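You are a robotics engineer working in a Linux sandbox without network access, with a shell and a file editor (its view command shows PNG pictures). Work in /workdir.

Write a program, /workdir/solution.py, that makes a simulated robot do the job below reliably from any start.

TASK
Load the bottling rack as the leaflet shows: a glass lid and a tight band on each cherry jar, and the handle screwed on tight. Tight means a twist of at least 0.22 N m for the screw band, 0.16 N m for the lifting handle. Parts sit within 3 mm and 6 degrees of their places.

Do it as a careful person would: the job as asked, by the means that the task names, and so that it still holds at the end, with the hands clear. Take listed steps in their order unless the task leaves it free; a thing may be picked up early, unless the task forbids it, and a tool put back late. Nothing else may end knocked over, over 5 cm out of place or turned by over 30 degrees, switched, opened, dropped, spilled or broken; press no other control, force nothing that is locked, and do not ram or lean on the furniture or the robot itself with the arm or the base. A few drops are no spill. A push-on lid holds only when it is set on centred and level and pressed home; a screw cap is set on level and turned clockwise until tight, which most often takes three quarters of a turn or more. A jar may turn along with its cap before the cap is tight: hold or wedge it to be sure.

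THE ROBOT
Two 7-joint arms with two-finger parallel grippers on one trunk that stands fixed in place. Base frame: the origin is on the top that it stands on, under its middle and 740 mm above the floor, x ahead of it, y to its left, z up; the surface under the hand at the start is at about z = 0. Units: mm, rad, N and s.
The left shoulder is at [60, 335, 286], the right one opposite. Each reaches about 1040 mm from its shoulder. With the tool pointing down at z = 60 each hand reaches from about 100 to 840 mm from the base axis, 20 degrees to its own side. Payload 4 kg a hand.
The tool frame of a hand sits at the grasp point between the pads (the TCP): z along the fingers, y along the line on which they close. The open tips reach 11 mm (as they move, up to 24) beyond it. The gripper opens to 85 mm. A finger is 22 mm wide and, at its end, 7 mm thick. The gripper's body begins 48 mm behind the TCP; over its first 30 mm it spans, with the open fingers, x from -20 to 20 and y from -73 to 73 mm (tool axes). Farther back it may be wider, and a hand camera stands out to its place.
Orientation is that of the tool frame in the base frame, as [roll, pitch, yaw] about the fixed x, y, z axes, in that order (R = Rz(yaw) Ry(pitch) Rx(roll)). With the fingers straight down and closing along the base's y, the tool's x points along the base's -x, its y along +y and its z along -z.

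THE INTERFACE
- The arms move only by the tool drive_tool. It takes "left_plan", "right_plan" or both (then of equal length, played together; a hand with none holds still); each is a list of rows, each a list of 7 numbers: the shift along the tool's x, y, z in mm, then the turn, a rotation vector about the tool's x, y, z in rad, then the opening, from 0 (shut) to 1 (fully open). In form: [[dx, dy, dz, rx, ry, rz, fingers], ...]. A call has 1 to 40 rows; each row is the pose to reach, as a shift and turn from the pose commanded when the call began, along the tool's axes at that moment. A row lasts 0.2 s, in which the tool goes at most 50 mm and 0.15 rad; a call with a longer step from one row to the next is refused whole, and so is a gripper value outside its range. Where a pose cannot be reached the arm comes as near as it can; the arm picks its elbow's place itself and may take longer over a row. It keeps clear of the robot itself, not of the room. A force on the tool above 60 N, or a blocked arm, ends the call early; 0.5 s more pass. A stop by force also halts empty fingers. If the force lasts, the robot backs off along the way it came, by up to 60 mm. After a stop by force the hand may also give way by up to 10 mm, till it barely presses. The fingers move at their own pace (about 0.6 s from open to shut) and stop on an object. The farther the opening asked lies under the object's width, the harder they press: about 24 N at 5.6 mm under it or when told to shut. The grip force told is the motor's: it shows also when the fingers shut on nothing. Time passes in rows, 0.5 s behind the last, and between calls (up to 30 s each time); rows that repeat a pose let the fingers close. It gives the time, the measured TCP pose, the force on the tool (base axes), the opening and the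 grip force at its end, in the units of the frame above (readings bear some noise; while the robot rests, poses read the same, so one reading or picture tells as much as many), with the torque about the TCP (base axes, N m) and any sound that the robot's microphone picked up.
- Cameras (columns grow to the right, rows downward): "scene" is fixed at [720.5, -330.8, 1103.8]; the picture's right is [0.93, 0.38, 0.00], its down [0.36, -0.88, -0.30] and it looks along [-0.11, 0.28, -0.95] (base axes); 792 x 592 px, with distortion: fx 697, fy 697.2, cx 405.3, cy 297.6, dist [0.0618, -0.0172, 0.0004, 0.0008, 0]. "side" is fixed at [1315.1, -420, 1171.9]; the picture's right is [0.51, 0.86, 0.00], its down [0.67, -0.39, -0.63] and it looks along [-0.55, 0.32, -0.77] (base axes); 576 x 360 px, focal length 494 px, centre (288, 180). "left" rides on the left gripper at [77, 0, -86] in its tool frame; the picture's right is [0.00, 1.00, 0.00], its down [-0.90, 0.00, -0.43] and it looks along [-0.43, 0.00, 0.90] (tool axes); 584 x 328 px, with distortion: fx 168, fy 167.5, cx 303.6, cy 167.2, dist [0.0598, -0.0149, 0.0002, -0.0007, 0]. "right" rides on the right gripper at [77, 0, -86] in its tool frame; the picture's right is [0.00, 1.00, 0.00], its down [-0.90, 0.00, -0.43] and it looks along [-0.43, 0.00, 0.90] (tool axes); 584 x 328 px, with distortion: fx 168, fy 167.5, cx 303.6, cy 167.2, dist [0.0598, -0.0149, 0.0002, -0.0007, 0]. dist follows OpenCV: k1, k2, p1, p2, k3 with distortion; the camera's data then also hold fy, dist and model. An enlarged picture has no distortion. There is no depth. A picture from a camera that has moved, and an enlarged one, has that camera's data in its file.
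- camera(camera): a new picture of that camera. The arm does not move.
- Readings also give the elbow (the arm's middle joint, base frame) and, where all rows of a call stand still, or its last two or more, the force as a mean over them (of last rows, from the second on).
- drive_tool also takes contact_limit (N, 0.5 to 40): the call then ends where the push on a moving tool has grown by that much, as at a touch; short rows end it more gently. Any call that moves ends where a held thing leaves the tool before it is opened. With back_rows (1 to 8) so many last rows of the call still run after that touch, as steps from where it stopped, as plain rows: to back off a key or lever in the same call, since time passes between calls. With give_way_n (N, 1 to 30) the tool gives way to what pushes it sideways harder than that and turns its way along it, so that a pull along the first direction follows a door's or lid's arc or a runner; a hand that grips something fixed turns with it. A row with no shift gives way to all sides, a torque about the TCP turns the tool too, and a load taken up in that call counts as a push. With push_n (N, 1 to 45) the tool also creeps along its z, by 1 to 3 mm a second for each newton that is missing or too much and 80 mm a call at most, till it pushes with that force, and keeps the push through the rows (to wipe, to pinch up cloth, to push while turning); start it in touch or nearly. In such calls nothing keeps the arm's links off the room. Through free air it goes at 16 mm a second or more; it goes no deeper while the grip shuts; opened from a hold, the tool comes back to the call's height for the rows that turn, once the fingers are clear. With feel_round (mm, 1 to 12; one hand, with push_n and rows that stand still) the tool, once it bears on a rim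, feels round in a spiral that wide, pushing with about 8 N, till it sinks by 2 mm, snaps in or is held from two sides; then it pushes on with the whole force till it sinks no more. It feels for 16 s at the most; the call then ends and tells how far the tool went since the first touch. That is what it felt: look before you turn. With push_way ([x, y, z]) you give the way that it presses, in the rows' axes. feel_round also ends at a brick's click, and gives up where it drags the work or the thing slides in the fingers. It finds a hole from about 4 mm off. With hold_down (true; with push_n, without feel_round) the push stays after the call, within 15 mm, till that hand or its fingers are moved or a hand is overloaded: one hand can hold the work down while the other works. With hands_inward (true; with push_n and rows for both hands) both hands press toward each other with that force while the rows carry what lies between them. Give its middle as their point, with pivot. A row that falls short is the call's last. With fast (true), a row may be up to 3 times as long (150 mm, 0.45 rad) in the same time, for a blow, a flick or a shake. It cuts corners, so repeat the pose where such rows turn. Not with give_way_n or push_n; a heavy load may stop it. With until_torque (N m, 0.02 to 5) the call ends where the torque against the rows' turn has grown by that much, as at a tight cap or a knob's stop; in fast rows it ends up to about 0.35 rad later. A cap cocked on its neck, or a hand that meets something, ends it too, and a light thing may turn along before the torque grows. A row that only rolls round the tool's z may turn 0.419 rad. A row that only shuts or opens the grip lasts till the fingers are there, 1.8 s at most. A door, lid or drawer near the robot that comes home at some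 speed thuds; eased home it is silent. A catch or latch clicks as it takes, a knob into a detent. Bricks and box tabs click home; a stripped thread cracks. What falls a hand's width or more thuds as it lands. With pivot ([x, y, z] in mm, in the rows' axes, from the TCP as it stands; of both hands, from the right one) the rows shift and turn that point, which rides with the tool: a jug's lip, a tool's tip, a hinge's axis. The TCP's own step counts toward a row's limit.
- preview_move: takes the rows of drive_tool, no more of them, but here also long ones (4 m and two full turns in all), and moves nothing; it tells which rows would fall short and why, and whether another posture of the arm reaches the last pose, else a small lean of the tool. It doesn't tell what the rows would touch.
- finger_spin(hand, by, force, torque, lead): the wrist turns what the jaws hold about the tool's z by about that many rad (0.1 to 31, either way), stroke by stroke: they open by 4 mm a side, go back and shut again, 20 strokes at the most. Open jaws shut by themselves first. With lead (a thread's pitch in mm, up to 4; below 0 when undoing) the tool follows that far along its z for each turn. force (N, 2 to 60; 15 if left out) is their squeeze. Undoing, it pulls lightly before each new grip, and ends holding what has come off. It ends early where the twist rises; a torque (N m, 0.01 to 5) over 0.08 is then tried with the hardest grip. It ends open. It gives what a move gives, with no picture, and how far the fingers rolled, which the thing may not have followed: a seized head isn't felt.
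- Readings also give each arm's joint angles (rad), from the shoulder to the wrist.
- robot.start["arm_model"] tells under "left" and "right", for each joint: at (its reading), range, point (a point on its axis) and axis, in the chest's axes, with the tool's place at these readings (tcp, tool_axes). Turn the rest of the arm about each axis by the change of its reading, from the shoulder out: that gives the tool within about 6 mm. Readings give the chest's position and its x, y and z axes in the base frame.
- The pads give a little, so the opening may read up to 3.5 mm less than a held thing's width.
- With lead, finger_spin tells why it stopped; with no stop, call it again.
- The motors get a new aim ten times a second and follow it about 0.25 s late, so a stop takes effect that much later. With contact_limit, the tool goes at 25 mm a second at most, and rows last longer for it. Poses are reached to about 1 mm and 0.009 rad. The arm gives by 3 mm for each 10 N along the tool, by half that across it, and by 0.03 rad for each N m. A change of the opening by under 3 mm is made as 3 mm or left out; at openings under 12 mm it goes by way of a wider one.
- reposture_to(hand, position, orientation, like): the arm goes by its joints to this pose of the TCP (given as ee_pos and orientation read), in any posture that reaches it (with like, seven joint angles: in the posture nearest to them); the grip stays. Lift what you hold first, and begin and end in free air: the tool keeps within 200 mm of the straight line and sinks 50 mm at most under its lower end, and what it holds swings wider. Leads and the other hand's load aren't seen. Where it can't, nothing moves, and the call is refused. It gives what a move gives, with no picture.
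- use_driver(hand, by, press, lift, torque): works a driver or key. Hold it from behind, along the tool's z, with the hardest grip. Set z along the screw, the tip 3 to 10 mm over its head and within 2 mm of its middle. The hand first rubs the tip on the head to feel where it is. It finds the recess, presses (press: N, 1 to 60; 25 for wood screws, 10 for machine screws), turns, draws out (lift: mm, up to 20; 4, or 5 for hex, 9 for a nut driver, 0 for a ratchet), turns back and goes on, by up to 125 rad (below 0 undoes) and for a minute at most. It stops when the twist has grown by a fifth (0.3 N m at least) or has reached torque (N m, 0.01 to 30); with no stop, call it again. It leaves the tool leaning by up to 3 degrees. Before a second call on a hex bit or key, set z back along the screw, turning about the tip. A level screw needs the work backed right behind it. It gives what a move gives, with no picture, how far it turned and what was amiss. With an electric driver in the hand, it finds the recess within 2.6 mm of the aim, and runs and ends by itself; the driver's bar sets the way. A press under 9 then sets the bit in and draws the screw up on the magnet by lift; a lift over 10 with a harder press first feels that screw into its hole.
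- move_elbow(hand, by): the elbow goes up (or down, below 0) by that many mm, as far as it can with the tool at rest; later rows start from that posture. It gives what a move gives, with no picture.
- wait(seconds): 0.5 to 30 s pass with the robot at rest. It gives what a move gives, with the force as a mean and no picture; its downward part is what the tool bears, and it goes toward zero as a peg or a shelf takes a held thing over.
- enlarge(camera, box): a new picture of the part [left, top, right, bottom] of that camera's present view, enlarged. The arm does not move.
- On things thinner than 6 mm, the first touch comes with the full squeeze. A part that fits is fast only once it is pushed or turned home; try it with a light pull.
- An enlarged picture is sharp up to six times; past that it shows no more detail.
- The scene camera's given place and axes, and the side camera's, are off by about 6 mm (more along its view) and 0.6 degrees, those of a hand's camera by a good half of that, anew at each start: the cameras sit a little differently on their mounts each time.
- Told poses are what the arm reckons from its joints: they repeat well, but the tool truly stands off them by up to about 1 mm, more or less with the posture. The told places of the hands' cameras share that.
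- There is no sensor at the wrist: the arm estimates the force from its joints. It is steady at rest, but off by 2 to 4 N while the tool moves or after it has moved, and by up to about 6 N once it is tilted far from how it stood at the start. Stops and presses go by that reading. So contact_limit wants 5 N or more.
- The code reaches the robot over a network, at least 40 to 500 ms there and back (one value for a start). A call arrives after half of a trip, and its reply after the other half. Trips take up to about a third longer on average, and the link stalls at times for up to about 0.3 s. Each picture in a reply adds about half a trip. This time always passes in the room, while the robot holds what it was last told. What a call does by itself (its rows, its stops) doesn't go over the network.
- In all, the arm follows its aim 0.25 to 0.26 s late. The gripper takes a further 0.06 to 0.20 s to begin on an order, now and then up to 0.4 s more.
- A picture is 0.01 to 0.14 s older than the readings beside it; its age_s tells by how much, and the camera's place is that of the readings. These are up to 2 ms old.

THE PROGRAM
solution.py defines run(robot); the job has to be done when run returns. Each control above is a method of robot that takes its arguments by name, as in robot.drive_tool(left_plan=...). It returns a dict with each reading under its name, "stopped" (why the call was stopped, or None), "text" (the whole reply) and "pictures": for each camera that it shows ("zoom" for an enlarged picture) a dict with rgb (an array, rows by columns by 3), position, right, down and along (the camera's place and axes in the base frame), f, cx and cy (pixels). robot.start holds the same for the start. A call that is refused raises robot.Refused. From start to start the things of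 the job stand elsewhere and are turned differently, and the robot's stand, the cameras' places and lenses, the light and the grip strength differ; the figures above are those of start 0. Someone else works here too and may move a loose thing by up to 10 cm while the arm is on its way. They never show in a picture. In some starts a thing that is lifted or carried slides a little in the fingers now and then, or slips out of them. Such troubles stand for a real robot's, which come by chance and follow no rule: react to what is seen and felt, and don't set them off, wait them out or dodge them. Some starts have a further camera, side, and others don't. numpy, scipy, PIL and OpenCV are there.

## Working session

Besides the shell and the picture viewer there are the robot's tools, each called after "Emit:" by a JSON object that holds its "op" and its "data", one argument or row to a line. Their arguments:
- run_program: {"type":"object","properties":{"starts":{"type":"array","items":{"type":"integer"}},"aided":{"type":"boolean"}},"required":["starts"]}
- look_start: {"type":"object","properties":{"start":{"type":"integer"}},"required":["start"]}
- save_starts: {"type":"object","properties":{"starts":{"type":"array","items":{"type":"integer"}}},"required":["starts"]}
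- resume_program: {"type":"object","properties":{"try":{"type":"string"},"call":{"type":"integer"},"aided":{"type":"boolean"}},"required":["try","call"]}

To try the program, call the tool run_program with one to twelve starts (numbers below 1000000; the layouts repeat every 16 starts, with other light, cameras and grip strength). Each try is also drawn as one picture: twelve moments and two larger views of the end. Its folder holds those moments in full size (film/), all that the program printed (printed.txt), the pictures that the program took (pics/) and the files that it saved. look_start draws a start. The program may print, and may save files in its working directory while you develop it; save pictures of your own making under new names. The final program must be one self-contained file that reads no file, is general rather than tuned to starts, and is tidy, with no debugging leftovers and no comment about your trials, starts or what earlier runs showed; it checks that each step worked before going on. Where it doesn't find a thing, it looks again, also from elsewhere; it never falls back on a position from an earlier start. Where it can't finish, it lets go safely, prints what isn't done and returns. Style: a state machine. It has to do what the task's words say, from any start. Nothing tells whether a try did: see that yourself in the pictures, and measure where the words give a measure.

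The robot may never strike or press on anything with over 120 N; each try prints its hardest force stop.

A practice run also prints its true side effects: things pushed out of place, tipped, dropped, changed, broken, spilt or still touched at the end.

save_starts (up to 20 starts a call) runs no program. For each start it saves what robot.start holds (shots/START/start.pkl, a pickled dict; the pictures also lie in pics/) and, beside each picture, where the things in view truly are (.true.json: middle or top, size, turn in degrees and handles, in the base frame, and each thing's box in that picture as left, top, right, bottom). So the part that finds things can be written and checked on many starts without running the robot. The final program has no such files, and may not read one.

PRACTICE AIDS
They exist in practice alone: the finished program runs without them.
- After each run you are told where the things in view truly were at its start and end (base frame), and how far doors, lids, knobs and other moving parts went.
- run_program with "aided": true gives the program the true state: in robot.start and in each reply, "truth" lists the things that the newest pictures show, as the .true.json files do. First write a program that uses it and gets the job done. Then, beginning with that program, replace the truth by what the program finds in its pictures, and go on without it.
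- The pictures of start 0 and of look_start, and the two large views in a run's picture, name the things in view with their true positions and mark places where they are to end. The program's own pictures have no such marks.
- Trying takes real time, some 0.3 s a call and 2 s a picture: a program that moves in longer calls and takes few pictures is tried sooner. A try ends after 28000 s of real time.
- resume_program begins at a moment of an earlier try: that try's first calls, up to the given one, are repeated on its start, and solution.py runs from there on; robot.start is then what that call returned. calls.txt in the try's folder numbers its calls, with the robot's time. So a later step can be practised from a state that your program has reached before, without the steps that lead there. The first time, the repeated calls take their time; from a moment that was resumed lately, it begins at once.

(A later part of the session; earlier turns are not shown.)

```bash
cd /workdir && sed -n 44,90p runs/015_start12/log.txt | cut -c1-150
```

```text
[144 +16 cpu 1.0] approach z 189.7 w 85.2 F [ 1. -0. -2.] Tz 0.10 q [-0.1  0.9 -1.4  1.6  0.9  1.4  1.2]
[160 +0 cpu 0.1] choose right jar at [194. 119.  10.] tilt 0 -> 2 [388. -87.  17.] pitch 0 cost 0.3
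    ~ look jar 1.13 moved 1.2 tilt 0 err [0.1 0.9 0.2] tilt 0/0 yaw -0.1
[160 +5 cpu 1.0] approach z 148.9 w 61.9 F [-0.  0.  0.] Tz -0.05 q [ 0.6  1.  -1.3  1.6  0.9  1.3  0.7]
    ~ look jar 0.97 moved 0.1 tilt 0 err [0.1 0.9 0.2] tilt 0/0 yaw -0.3
[165 +8 cpu 0.6] grasp z 67.7 w 49.9 F [ 1.  1. -0.] Tz 0.24 q [ 0.6  1.1 -1.2  1.7  1.1  1.2  0.6]
[173 +4 cpu 0.0] carry z 111.5 w 45.6 F [-1.  1. 20.] Tz -0.04 q [-0.1  1.  -1.4  1.9  1.1  1.3  1.5]
carry: the right arm fell short
[178 +5 cpu 0.0] recover z 191.9 w 61.9 F [ 0. -1. -0.] Tz 0.18 q [-0.2  0.9 -1.5  1.8  0.9  1.4  1.6]
    ~ survey stacks [1, 1, 1, 1, 0] loose b b b b15 l l l l h rack [430.1 -43.8  10. ] -0 board [429.9 -23.8]
[182 +13 cpu 18.5] survey z 359.1 w 85.2 F [ 1. -1. -0.] Tz -0.04 q [-0.7  0.  -0.1  1.7  0.   1.4 -0. ]
[195 +0 cpu 0.1] choose right lid at [322.  78.  10.] tilt 0 -> 3 [473. -87.  83.] pitch 0 cost 1.7
    ~ look lid 1.48 moved 0.2 tilt 1 err [ 0.3  0.3 -0.1] tilt 1/0 yaw 0.0
[195 +28 cpu 0.3] approach z 90.7 w 55.2 F [-0.  0.  0.] Tz 0.09 q [ 0.8  0.7 -0.4  1.7  0.3  0.8 -1.8]
    ~ look lid 1.55 moved 0.4 tilt 1 err [0.6 0.1 0. ] tilt 1/0 yaw 0.0
[223 +5 cpu 0.1] grasp z 37.6 w 42.0 F [ 1. -1. -0.] Tz 0.05 q [ 0.8  0.8 -0.3  1.7  0.3  0.7 -1.8]
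[228 +4 cpu 0.0] carry z 125.6 w 41.5 F [ 0. -0. -1.] Tz 0.13 q [ 0.3  0.6 -0.3  1.6  0.2  0.9 -1.5]
    ~ held 0.62 slid [0.  0.2 4.2] 1 err [ 0.3 -1.   0.7] tilt 1/0 yaw 0.0
    ~ seat ['0.92', '0.61'] jar [0.1 0.2] err [ 0.2 -0.4  0. ] tilt 0/0 yaw 0.3
[232 +4 cpu 0.3] set_down z 115.5 w 41.5 F [ 1.  1. -0.] Tz 0.24 q [ 0.3  0.6 -0.3  1.7  0.2  0.9 -1.5]
    ~ placed True 1.22
[236 +3 cpu 0.0] let_go z 169.5 w 54.8 F [ 0.  0. -1.] Tz 0.13 q [ 0.3  0.6 -0.3  1.6  0.2  1.  -1.5]
[239 +0 cpu 0.1] choose right lid at [ 488. -206.   -0.] tilt 0 -> 1 [386.  -1.  83.] pitch 0 cost 0.5
    ~ look lid 1.38 moved 0.5 tilt 0 err [ 0.3 -0.  -0.2] tilt 0/0 yaw 0.0
[239 +3 cpu 0.3] approach z 80.7 w 54.8 F [ 1. -0. -0.] Tz -0.03 q [ 0.2  0.6 -0.1  1.8  0.1  0.7 -1.8]
    ~ look lid 1.44 moved 0.3 tilt 0 err [0.5 0.2 0. ] tilt 0/0 yaw 0.0
[242 +5 cpu 0.1] grasp z 27.9 w 42.0 F [ 0. -1.  1.] Tz 0.07 q [ 0.2  0.7 -0.1  1.8  0.1  0.6 -1.8]
[248 +4 cpu 0.0] carry z 125.0 w 42.0 F [1. 0. 0.] Tz 0.23 q [ 0.6  0.6 -0.2  1.7  0.2  0.9 -2. ]
    ~ held 0.63 slid [-0.6  0.2  0.5] 0 err [ 0.4  0.2 -0.2] tilt 1/0 yaw 0.0
    ~ seat ['0.88', '0.54'] jar [0.2 0.1] err [-0.6  0.6  0. ] tilt 0/0 yaw 0.9
[252 +4 cpu 0.3] set_down z 111.1 w 42.0 F [ 0. -1.  1.] Tz 0.21 q [ 0.6  0.6 -0.3  1.7  0.2  0.8 -2. ]
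    ~ placed True 1.23
[256 +3 cpu 0.0] let_go z 164.6 w 54.8 F [ 1.  1. -0.] Tz -0.02 q [ 0.6  0.5 -0.3  1.7  0.2  1.  -2. ]
[259 +0 cpu 0.1] choose right lid at [668. -24.  10.] tilt 0 -> 2 [388. -87.  83.] pitch 0 cost 1.1
    ~ look lid 1.23 moved 0.8 tilt 0 err [ 0.3  0.4 -0.2] tilt 0/0 yaw 0.0
[259 +4 cpu 0.1] approach z 91.5 w 54.8 F [ 1. -0. -0.] Tz 0.14 q [ 0.4  1.1 -0.1  0.7  0.1  1.3 -1.8]
    ~ look lid 1.43 moved 0.3 tilt 0 err [ 0.2  0.2 -0.2] tilt 0/0 yaw 0.0
[263 +6 cpu 0.1] grasp z 37.7 w 42.0 F [ 1.  0. -0.] Tz 0.07 q [ 0.4  1.2 -0.1  0.8  0.1  1.2 -1.8]
[269 +4 cpu 0.0] carry z 126.2 w 42.0 F [ 1. -0.  0.] Tz 0.18 q [ 0.5  0.5 -0.2  1.9  0.1  0.8 -2.1]
    ~ held 0.68 slid [ 0.1  0.2 -0. ] 0 err [-0.4 -0.1 -0.5] tilt 0/0 yaw 0.0
    ~ seat ['0.92', '0.15'] jar [-0.1  0.4] err [-15.    8.6  -3. ] tilt 0/64 yaw 15.0
[273 +4 cpu 0.3] set_down z 109.6 w 42.0 F [0. 0. 0.] Tz 0.13 q [ 0.5  0.5 -0.2  1.9  0.1  0.7 -2.1]
    * t 278 glass seal lid now at [344.0, -63.0, 22.0] tilt 22 tools [array([329., 512., 359.]), array([388., -85., 110.])]
    ~ placed False 0.19
[277 +3 cpu 0.0] let_go z 163.2 w 54.8 F [ 0.  0. -1.] Tz 0.10 q [ 0.5  0.4 -0.2  1.8  0.1  0.9 -2. ]
let_go: the lid doesn't sit in its place
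[280 +0 cpu 0.0] recover z 163.2 w 54.8 F [ 0.  0. -1.] Tz 0.10 q [ 0.5  0.4 -0.2  1.8  0.1  0.9 -2. ]
```

```bash
cd /workdir && rm -rf runs/015_start14/pics && df -h . && wc -l src/*.py dev/*.py && cat dev/build.sh && cat src/a_base.py
```

```text
Filesystem      Size  Used Avail Use% Mounted on
/dev/vda        252G  3.2G   78G   4% /
   229 src/a_base.py
   200 src/b_eyes.py
   236 src/b_find.py
   498 src/b_vision.py
   324 src/c_motion.py
   239 src/d_plan.py
   374 src/e_job.py
    12 dev/data.py
    21 dev/e1.py
    30 dev/e2.py
    23 dev/e3.py
    17 dev/e4.py
    23 dev/e5.py
    40 dev/e6.py
    75 dev/fake.py
    24 dev/iktest.py
    95 dev/lab.py
    13 dev/mont.py
    54 dev/record.py
    12 dev/sum.py
    51 dev/trace.py
   130 dev/truth_eyes.py
    36 dev/truth_things.py
    23 dev/vis.py
    64 dev/xlib.py
  2843 total
#!/bin/bash
cd /workdir
P="src/a_base.py src/c_motion.py src/b_vision.py src/b_find.py src/b_eyes.py src/d_plan.py src/e_job.py"
case $1 in
 dev) cat $P dev/trace.py dev/truth_things.py dev/record.py > solution.py;;
 final) cat $P > solution.py;;
esac
python3 -m py_compile solution.py && wc -l solution.py
"""Loads the bottling rack: four jars, a glass lid and a tight band on each, then the handle.

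Lengths are in mm and angles in rad. A pose is a 4 x 4 matrix in the base frame. The frame of
a thing sits in the middle of its foot, with z up along its axis.
"""
import itertools
from collections import Counter
from copy import copy
from dataclasses import dataclass, field, replace
from enum import Enum, auto
from functools import cached_property, lru_cache, partial

import cv2
import numpy as np
from numpy.linalg import inv, norm
from scipy.spatial import ConvexHull
from scipy.spatial.transform import Rotation


class Setback(Exception):
    """A step did not go as planned."""


# ------------------------------------------------------------------------------- poses

TAU = 2 * np.pi
UP = np.array([0.0, 0.0, 1.0])
FLIP = np.diag([1.0, -1.0, -1.0, 1.0])


def shift(x=0.0, y=0.0, z=0.0):
    pose = np.eye(4)
    pose[:3, 3] = x, y, z
    return pose


def turn(x=0.0, y=0.0, z=0.0):
    """The pose of a rotation vector."""
    pose = np.eye(4)
    pose[:3, :3] = cv2.Rodrigues(np.array([x, y, z], float))[0]
    return pose


def rotation_vector(pose):
    return cv2.Rodrigues(np.ascontiguousarray(pose[:3, :3]))[0].ravel()


def carried(pose, points):
    """Points of the pose's frame, in the outer frame."""
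    return np.asarray(points, float) @ pose[:3, :3].T + pose[:3, 3]


def wrapped(angle, period=TAU):
    return (angle + period / 2) % period - period / 2


def lean(pose):
    """The rotation vector that tips the vertical into the line of the pose's z axis."""
    x, y, z = pose[:3, 2] * (1 if pose[2, 2] >= 0 else -1)
    side = np.hypot(x, y)
    return np.array([-y, x, 0.0]) * (np.arctan2(side, z) / side if side > 1e-9 else 1.0)


def tilt(pose):
    """The angle between the pose's z axis and the outer frame's."""
    return np.arccos(np.clip(pose[2, 2], -1, 1))


def heading(pose):
    """The compass direction of the pose's x axis, with its lean taken out."""
    x, y, _ = turn(*-lean(pose))[:3, :3] @ pose[:3, 0]
    return np.arctan2(y, x)


def upright(position, angle=0.0):
    return shift(*position) @ turn(z=angle)


def apart(a, b):
    """The level distance of two poses."""
    return norm(a[:2, 3] - b[:2, 3])


def ring(radius, z, count=16, start=0.0):
    angles = start + np.arange(count) * TAU / count
    return np.c_[radius * np.cos(angles), radius * np.sin(angles), np.full(count, float(z))]


def corners(x, y, z):
    return np.array(list(itertools.product(x, y, z)), float)


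# ------------------------------------------------------------------------------- things

@dataclass(frozen=True)
class Kind:
    name: str
    radius: float      # of the footprint
    height: float
    width: float       # between the pads
    tip: float         # height of the finger tips over its foot in a grasp
    sides: int         # the number of headings from which it is grasped
    entry: float = 0   # height of its foot over the rack's foot where it first meets its seat,
    seat: float = 0    # where it is set on,
    home: float = 0    # and where it ends
    pitch: float = 0   # of its thread

    @property
    def round(self):
        return self.sides > 6

    @property
    def count(self):
        return len(POCKETS) if self in LAYERS else 1


JAR = Kind("jar", 29, 72, 50, 37, 6, entry=24, seat=7, home=7)
LID = Kind("lid", 21.5, 14, 43, 5.5, 24, entry=79, seat=73, home=73)
BAND = Kind("band", 26, 21, 52, 6, 24, entry=87, seat=76, home=68, pitch=5.0)
HANDLE = Kind("handle", 34, 120, 18, 98, 2, entry=24, seat=17, home=12, pitch=1.25)
RACK = Kind("rack", 106, 24, 8, 13.5, 2)
BOARD = Kind("board", 398, 10, 0, 0, 2)
LEAFLET = Kind("leaflet", 231, 265, 0, 0, 1)

FLAT = np.radians(3.5)
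LAYERS = (JAR, LID, BAND)
PARTS = LAYERS + (HANDLE,)
POCKETS = ((43, 43), (-43, 43), (-43, -43), (43, -43))
STUD = len(POCKETS)
PLACES = POCKETS + ((0, 0),)
BOARD_HALF = np.array([370.0, 145.0])
RACK_FEET = corners((-70, 70), (-70, 70), (0,))
LEAFLET_HALF = np.array([210.0, 96.5])
LEAFLET_SLOPE = np.array([0.0, 153.0, LEAFLET.height])


@dataclass(eq=False)
class Thing:
    """A thing in a pose; its load are the things that ride on it, in its frame."""
    kind: Kind
    pose: np.ndarray
    load: tuple = None

    def solids(self):
        """Convex point sets that enclose the thing."""
        return [carried(self.pose, points) for points in outline(self.kind)]


@lru_cache(None)
def outline(kind):
    if kind is HANDLE:
        return [corners((-34, 34), (-9, 9), (102, 120)), np.r_[ring(9, 0), ring(9, 102)]]
    if kind is BOARD:
        return [corners(*np.outer(BOARD_HALF, (-1, 1)), (0, kind.height))]
    if kind is LEAFLET:
        length, depth = LEAFLET_HALF + 5
        return [corners((-length, length), (share * LEAFLET_SLOPE[1] - depth, depth),
                        (0, kind.height * (share + 0.04))) for share in np.arange(0, 1, 0.04)]
    if kind is RACK:
        parts = [corners((-80, 80), (-80, 80), (0, 7)), ring(9, 12), ring(4, 24)]
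        for x, y in POCKETS:
            rims = np.stack([ring(29.5, 23, 6), ring(33.5, 23, 6)], 1) + (x, y, 0)
            parts += [np.r_[rims[k - 1], rims[k]] for k in range(6)]
        return parts
    count = 6 if kind is JAR else 16
    return [np.r_[ring(kind.radius, 0, count), ring(kind.radius, kind.height, count)]]


@dataclass
class World:
    """What is believed to be where."""
    board: Thing = None
    leaflet: Thing = None
    rack: Thing = None
    loose: list = field(default_factory=list)
    stacks: list = field(default_factory=lambda: [[] for _ in PLACES])

    def seat(self, place, height):
        return self.rack.pose @ shift(*PLACES[place], height)

    def load(self):
        """The things that are on the rack, where they belong in its frame."""
        return tuple(Thing(kind, shift(*PLACES[place], kind.home))
                     for place, stack in enumerate(self.stacks) for kind in stack)

    def fitted(self):
        return [Thing(part.kind, self.rack.pose @ part.pose) for part in self.load()]

    def things(self):
        fixed = [thing for thing in (self.board, self.leaflet, self.rack) if thing]
        return fixed + self.loose + (self.fitted() if self.rack else [])

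    def missing(self, kind):
        """How many parts of a kind are neither on the rack nor known to lie about."""
        known = [thing.kind for thing in self.loose + list(self.load())].count(kind)
        return max(kind.count - known, 0)

    def inside_board(self, points):
        """How far points lie inside the board's edge; below 0 outside."""
        return (BOARD_HALF - np.abs(carried(inv(self.board.pose), points)[..., :2])).min(axis=-1)

    def inside_rack(self, points):
        return 80 - np.abs(carried(inv(self.rack.pose), points)[..., :2]).max(axis=-1)

    def ground(self, points, margin=0.0):
        """The height of the table or the board, taken as wider by a margin."""
        return BOARD.height * (self.inside_board(points) > -margin)

    def is_flat(self, rack):
        """Whether a rack in a pose has all its feet on the board, or lies wholly beside it."""
        return tilt(rack) < np.radians(2) and (
            self.inside_board(carried(rack, RACK_FEET)).min() > 0
            or self.inside_board(carried(rack, RACK_FEET * 8 / 7)).max() < 0)

    def settled(self, rack, leaning):
        """The pose of a rack, brought down on the ground."""
        feet = carried(rack, RACK_FEET)
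        if leaning:
            return shift(z=(self.ground(feet) - feet[:, 2]).max()) @ rack
        return upright((*rack[:2, 3], self.ground(rack[:3, 3])), heading(rack))

    def next_step(self):
        """The kind of part that the leaflet asks for next, and the places that lack it."""
        for layer, kind in enumerate(LAYERS):
            places = [place for place in range(STUD) if len(self.stacks[place]) == layer]
            if places:
                return kind, places
        return (None, []) if self.stacks[STUD] else (HANDLE, [STUD])
```

```bash
cd /workdir && cat src/c_motion.py
```

```text
# ------------------------------------------------------------------------------- free space

FULL_OPENING = 85.0


def finger_reach(width):
    """How far the finger tips stand out beyond the TCP at an opening."""
    return np.sqrt(57.15 ** 2 - (width / 2 - 5.7) ** 2) - 32.75


def hand_boxes(width):
    """Fingers, links and camera as boxes (x range, y range, z range) in the tool frame."""
    half, tip = width / 2, finger_reach(width)
    span = max(67, half + 32.5)
    fingers = [((-11, 11), (half, half + 7.5), (tip - 38, tip)),
               ((-11, 11), (half, half + 13.5), (tip - 42, tip - 7)),
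               ((-14, 14), (half, half + 29), (tip - 60, tip - 40))]
    return fingers + [(x, (-y[1], -y[0]), z) for x, y, z in fingers] + [
        ((-20, 20), (-span, span), (-95, -40)), ((-56, -30), (-18, 18), (-123, -80)),
        ((62, 100), (-14, 14), (-120, -80)), ((38, 82), (-46, 46), (-190, -130))]


@lru_cache(None)
def hand_cloud(width):
    """Points on the hand's surface in the tool frame, densest at the finger tips."""
    clouds = [ring(39 if z > -150 else 48, z, 20) for z in range(-85, -360, -22)]
    for box in hand_boxes(width):
        spacing = 5 if box[2][1] > 0 else 12 if box[2][0] > -130 else 30
        points = corners(*(np.linspace(a, b, int((b - a) / spacing) + 2) for a, b in box))
        clouds.append(points[(points[:, :, None] == np.array(box)).any(axis=(1, 2))])
    return np.concatenate(clouds)


def thing_cloud(kind):
    """Points on the outside of a thing, in its frame."""
    points = np.concatenate(outline(kind))
    if kind is RACK:
        edge = np.linspace(-80, 80, 17)
        points = np.r_[corners(edge, (-80, 80), (0,)), corners((-80, 80), edge, (0,))]
    return np.r_[points, ring(min(kind.radius, kind.width / 2), 0)]


class Terrain:
    """The height of whatever stands at each place of the table."""
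    CELL = 2.0
    ORIGIN = np.array([-250.0, -850.0])
    SHAPE = (700, 850)
    TRUNK = ((0, 0, 55), (60, 330, 55), (60, -330, 55))

    def __init__(self, things):
        grid = np.zeros(self.SHAPE, np.float32)
        solids = [solid for thing in things for solid in thing.solids()]
        solids += [ring(radius, 330) + (x, y, 0) for x, y, radius in self.TRUNK]
        for solid in sorted(solids, key=lambda points: points[:, 2].max()):
            cells = np.rint((solid[:, :2] - self.ORIGIN) / self.CELL).astype(np.int32)
            cv2.fillConvexPoly(grid, cv2.convexHull(cells[:, ::-1].copy()), solid[:, 2].max())
        self.grids = {0: grid}

    def gap(self, points, margin):
        """The least height of points (..., n, 3) over all that stands within the margin."""
        if margin not in self.grids:
            size = 2 * int(margin / self.CELL) + 1
            disc = cv2.getStructuringElement(cv2.MORPH_ELLIPSE, (size, size))
            self.grids[margin] = cv2.dilate(self.grids[0], disc)
        cells = np.rint((points[..., :2] - self.ORIGIN) / self.CELL).astype(int)
        cells = np.clip(cells, 0, np.array(self.SHAPE) - 1)
        return (points[..., 2] - self.grids[margin][cells[..., 0], cells[..., 1]]).min(axis=-1)

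    def crowding(self, cloud, poses):
        """A cost for how close the cloud comes to the things; infinite where it meets one."""
        points = np.concatenate([carried(pose, cloud) for pose in poses])
        for margin, cost in ((14, 0.0), (8, 0.5), (4, 2.0), (0, 5.0)):
            if self.gap(points, margin) > 1:
                return cost
        return np.inf

    def route(self, arm, cloud, start, goal, roll, gap, step):
        """Tool poses from start to goal that pass over or round the things, low down."""
        a, b = start[:3, 3], goal[:3, 3]
        length = apart(start, goal)
        leans = lean(start), lean(goal)
        count = int(max(length / step, (abs(roll) + norm(leans[1] - leans[0])) / 0.13)) + 2
        shares = np.linspace(0, 1, 2 * count + 1)
        turns = np.array([turn(*(leans[0] + share * (leans[1] - leans[0])))
                          @ turn(z=heading(start) + share * roll) @ FLIP for share in shares])
        clouds = cloud @ turns[:, :3, :3].transpose(0, 2, 1)
        aside = np.cross(UP, b - a) / max(length, 1)
        ways = []
        for bow in (0, -40, 40, -80, 80, -140, 140):
            if abs(bow) > 0.6 * length:
                continue
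            points = a + np.outer(shares, b - a) + np.outer(bow * np.sin(np.pi * shares), aside)
            points[:, 2] = min(a[2], b[2])
            points[:, 2] += np.maximum(gap - self.gap(clouds + points[:, None], 14), 0)
            points[:, 2] = np.maximum(points[:, 2], arm.lowest(points, turns[:, :3, 2]))
            points[[0, -1], 2] = np.maximum(points[[0, -1], 2], (a[2], b[2]))
            run = np.r_[0, np.cumsum(norm(np.diff(points[:, :2], axis=0), axis=1))]
            away = np.maximum(np.abs(run - run[:, None]) - 15, 0)
            z = (points[:, 2] - away).max(axis=1)
            points[:, 2] = np.minimum(np.maximum.accumulate(z),
                                      np.maximum.accumulate(z[::-1])[::-1])
            strides = norm(np.diff(np.r_[[a], points, [b]], axis=0), axis=1)
            heights = np.r_[points[:, 2], b[2]] - min(a[2], b[2])
            ways.append((strides @ (1 + heights / 40), points))
        turns[:, :3, 3] = min(ways, key=lambda way: way[0])[1]
        return [turns[0], *turns[::2], goal]


def in_steps(start, path, step, swing=0.14):
    """The path with poses put in between, so that no stride is longer than asked."""
    poses = []
    for a, b in zip([start, *path], path):
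        stride, spin = b[:3, 3] - a[:3, 3], rotation_vector(inv(a) @ b)
        count = int(max(norm(stride) / step, norm(spin) / swing)) + 1
        poses += [shift(*stride * k / count) @ a @ turn(*spin * k / count)
                  for k in range(1, count + 1)]
    return poses


def as_rows(start, poses, opening):
    """Rows for the tool drive; their rotation vectors run on smoothly past half a turn."""
    rows, last = [], np.zeros(3)
    for move in inv(start) @ np.array(poses):
        spin = rotation_vector(move)
        last = min(spin, spin * (1 - TAU / max(norm(spin), 1e-9)) if spin.any() else spin,
                   key=lambda option: norm(option - last))
        rows.append([float(value) for value in (*move[:3, 3], *last, opening)])
    return rows


# ------------------------------------------------------------------------------- arms

class Link:
    """Calls the robot and keeps its newest readings."""

    def __init__(self, robot):
        self.robot = robot
        self.readings = dict(robot.start)

    def call(self, name, **arguments):
        try:
            reply = getattr(self.robot, name)(**arguments)
        except self.robot.Refused as refusal:
            raise Setback(f"{name} was refused: {refusal}") from refusal
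        self.readings.update(reply)
        return reply


class Arm:
    """One arm with its hand: its kinematics and its basic moves."""
    REST = np.array([-0.6, 0.03, 0.0, 1.66, 0.0, 1.45, 0.0])
    WRIST = 309.5

    def __init__(self, link, side):
        self.link, self.side = link, side
        start = link.robot.start
        model = {key: np.array(value) for key, value in start["arm_model"][side].items()}
        self.chest = shift(*start["chest position"])
        self.chest[:3, :3] = np.array(start["chest axes"]).T
        self.tool = shift(*model["tcp"])
        self.tool[:3, :3] = model["tool_axes"].T
        self.zero, self.limits = model["at"], model["range"]
        self.axes, self.pivots = model["axis"], model["point"]
        self.cross = np.array([np.cross(np.eye(3), axis) for axis in self.axes])
        self.shoulder = carried(self.chest, self.pivots[1])
        self.roll_sign = np.sign(self.axes[6] @ self.tool[:3, 2])
        self.rest = self.forward(self.REST)[0]
        self.opening = min(self.width / FULL_OPENING, 1.0)

    def reading(self, name):
        return np.array(self.link.readings[f"{self.side}_{name}"], float)

    @property
    def pose(self):
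        pose = shift(*self.reading("ee_pos"))
        pose[:3, :3] = Rotation.from_euler("xyz", self.reading("orientation")).as_matrix()
        return pose

    @property
    def joints(self):
        return self.reading("joint angles")

    @property
    def width(self):
        return float(self.reading("grip_width"))

    @property
    def twist(self):
        """The torque against a clockwise turn of the tool, in N m."""
        return -self.reading("ft_torque") @ self.pose[:3, 2]

    @property
    def resting(self):
        return np.abs(self.joints - self.REST).max() < 0.25

    def forward(self, joints):
        """The tool's pose, and each joint's axis and pivot."""
        angles = (joints - self.zero)[:, None, None]
        links = np.tile(np.eye(4), (7, 1, 1))
        links[:, :3, :3] += np.sin(angles) * self.cross
        links[:, :3, :3] += (1 - np.cos(angles)) * (self.cross @ self.cross)
        links[:, :3, 3] = self.pivots - np.einsum("kij,kj->ki", links[:, :3, :3], self.pivots)
        frames = np.array(list(itertools.accumulate([self.chest, *links], np.matmul))[1:])
        axes = np.einsum("kij,kj->ki", frames[:, :3, :3], self.axes)
        pivots = np.einsum("kij,kj->ki", frames[:, :3, :3], self.pivots) + frames[:, :3, 3]
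        return frames[-1] @ self.tool, axes, pivots

    def solids(self):
        """Convex point sets that enclose the arm with its hand."""
        pivots = self.forward(self.joints)[2]
        spine = [(*self.shoulder[:2], 0), *pivots[[1, 3, 5]], carried(self.pose, (0, 0, -30))]
        ball = np.r_[ring(72, 0, 8), ring(42, 58, 4), ring(42, -58, 4)]
        return [np.r_[ball + a, ball + b] for a, b in zip(spine, spine[1:])]

    def follow(self, joints, path):
        """The joint angles after a path, or None if it leads to a limit or a bad posture."""
        for goal in in_steps(self.forward(joints)[0], path, 50):
            before = joints
            for _ in range(8):
                pose, axes, pivots = self.forward(joints)
                error = np.r_[(goal[:3, 3] - pose[:3, 3]) / 1000,
                              0.3 * rotation_vector(goal[:3, :3] @ pose[:3, :3].T)]
                if norm(error) < 1e-3:
                    break
                slope = np.r_[np.cross(axes, pose[:3, 3] - pivots).T / 1000, 0.3 * axes.T]
                joints = joints + slope.T @ np.linalg.solve(
                    slope @ slope.T + 1e-4 * np.eye(6), error)
            else:
                return None
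            room = np.minimum(joints - self.limits[:, 0], self.limits[:, 1] - joints)
            if (room.min() < 0.1 or joints[1] < -0.3 or pivots[3, 2] < 330
                    or np.abs(joints - before).max() > 0.6):
                return None
        return joints

    def strain(self, *poses):
        """A cost for poses near the ends of the arm's reach; infinite beyond them."""
        spans = [norm(carried(pose, (0, 0, -self.WRIST)) - self.shoulder) for pose in poses]
        if max(spans) > 718 or min(spans) < 282:
            return np.inf
        return (max(0, max(spans) - 660) / 40) ** 2 + (max(0, 400 - min(spans)) / 60) ** 2

    def lowest(self, points, axes):
        """The least heights of the TCP over points at which the wrist clears the shoulder."""
        level = norm((points - self.WRIST * axes - self.shoulder)[:, :2], axis=1)
        rise = np.sqrt(np.maximum(295 ** 2 - level ** 2, 0))
        return np.where(rise > 0, self.shoulder[2] + rise + self.WRIST * axes[:, 2], 0)

    def roll_between(self, joints, start, goal):
        """The change of heading from start to goal that keeps the last joint in its range."""
        bearings = [np.arctan2(*(pose[:2, 3] - self.shoulder[:2])[::-1]) for pose in (start, goal)]
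        swing = wrapped(bearings[1] - bearings[0])
        wound = -self.roll_sign * joints[6]
        return wrapped(wound + heading(goal) - heading(start) - swing) - wound + swing

    def can_follow(self, path):
        """Whether the robot itself finds the whole path in reach."""
        poses = in_steps(self.pose, path, 60, 0.4)
        picks = np.unique(np.linspace(0, len(poses) - 1, 40).round().astype(int))
        rows = as_rows(self.pose, [poses[k] for k in picks], self.opening)
        reply = self.link.call("preview_move", **{f"{self.side}_plan": rows})
        return "fall short" not in reply["text"]

    def drive(self, rows, **options):
        """Play rows; gives the reason if they were stopped."""
        return self.link.call("drive_tool", **{f"{self.side}_plan": rows}, **options)["stopped"]

    def move(self, path, step=45, opening=None):
        """Go along a path through free air."""
        if opening is not None:
            self.opening = min(opening / FULL_OPENING, 1.0)
        poses = in_steps(self.pose, path, step) + [path[-1]]
        while poses:
            rows = as_rows(self.pose, poses[:40], self.opening)
            rows = list(itertools.takewhile(lambda r: norm(r[3:6]) < 2.95, rows))
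            stopped = self.drive(rows)
            if stopped:
                raise Setback(f"the {self.side} arm was stopped: {stopped}")
            if norm(self.pose[:3, 3] - poses[len(rows) - 1][:3, 3]) > 10:
                raise Setback(f"the {self.side} arm fell short")
            del poses[:len(rows)]

    def feel_to(self, goal, limit):
        """Go slowly toward a pose till a touch; gives the distance that is left."""
        poses = in_steps(self.pose, [goal], max(4, norm(goal[:3, 3] - self.pose[:3, 3]) / 35))
        stopped = self.drive(as_rows(self.pose, poses, self.opening), contact_limit=limit)
        if stopped and "as much as was asked" not in stopped:
            raise Setback(f"the {self.side} arm was stopped: {stopped}")
        return norm(goal[:3, 3] - self.pose[:3, 3])

    def grip(self, width):
        """Open the fingers to a width, or shut them."""
        self.opening = min(width / FULL_OPENING, 1.0)
        self.drive([[0.0] * 6 + [self.opening]] * 2)

    def roll(self, angle, lead=0.0, rate=0.4, **options):
        """Roll about the tool's z, clockwise for a tool that points down, following a thread.

        Gives the angle that the tool rolled and the reason if it was stopped."""
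        count = int(abs(angle) / rate) + 1
        before, joint = self.pose, self.joints[6]
        stopped = self.drive([[0.0, 0.0, float(part * lead / TAU), 0.0, 0.0, float(part),
                               self.opening] for part in np.linspace(0, angle, count + 1)[1:]],
                             **options)
        guess = (self.joints[6] - joint) * self.roll_sign * 1.2
        return guess + wrapped(heading(before) - heading(self.pose) - guess), stopped

    def room_to_roll(self, sense):
        """The angle that the tool can roll from here in the sense +1 or -1."""
        joints, pose, angle = self.joints, self.pose, 0.0
        while angle < TAU:
            joints = self.follow(joints, [pose @ turn(z=sense * (angle + 0.2))])
            if joints is None or abs(joints[6]) > 2.8 and joints[6] * sense * self.roll_sign > 0:
                break
            angle += 0.2
        return angle

    def reset_posture(self):
        """Go by the joints to the rest posture; only from high up."""
        angles = Rotation.from_matrix(self.rest[:3, :3]).as_euler("xyz")
        self.link.call("reposture_to", hand=self.side, position=self.rest[:3, 3].tolist(),
                       orientation=angles.tolist(), like=self.REST.tolist())
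```

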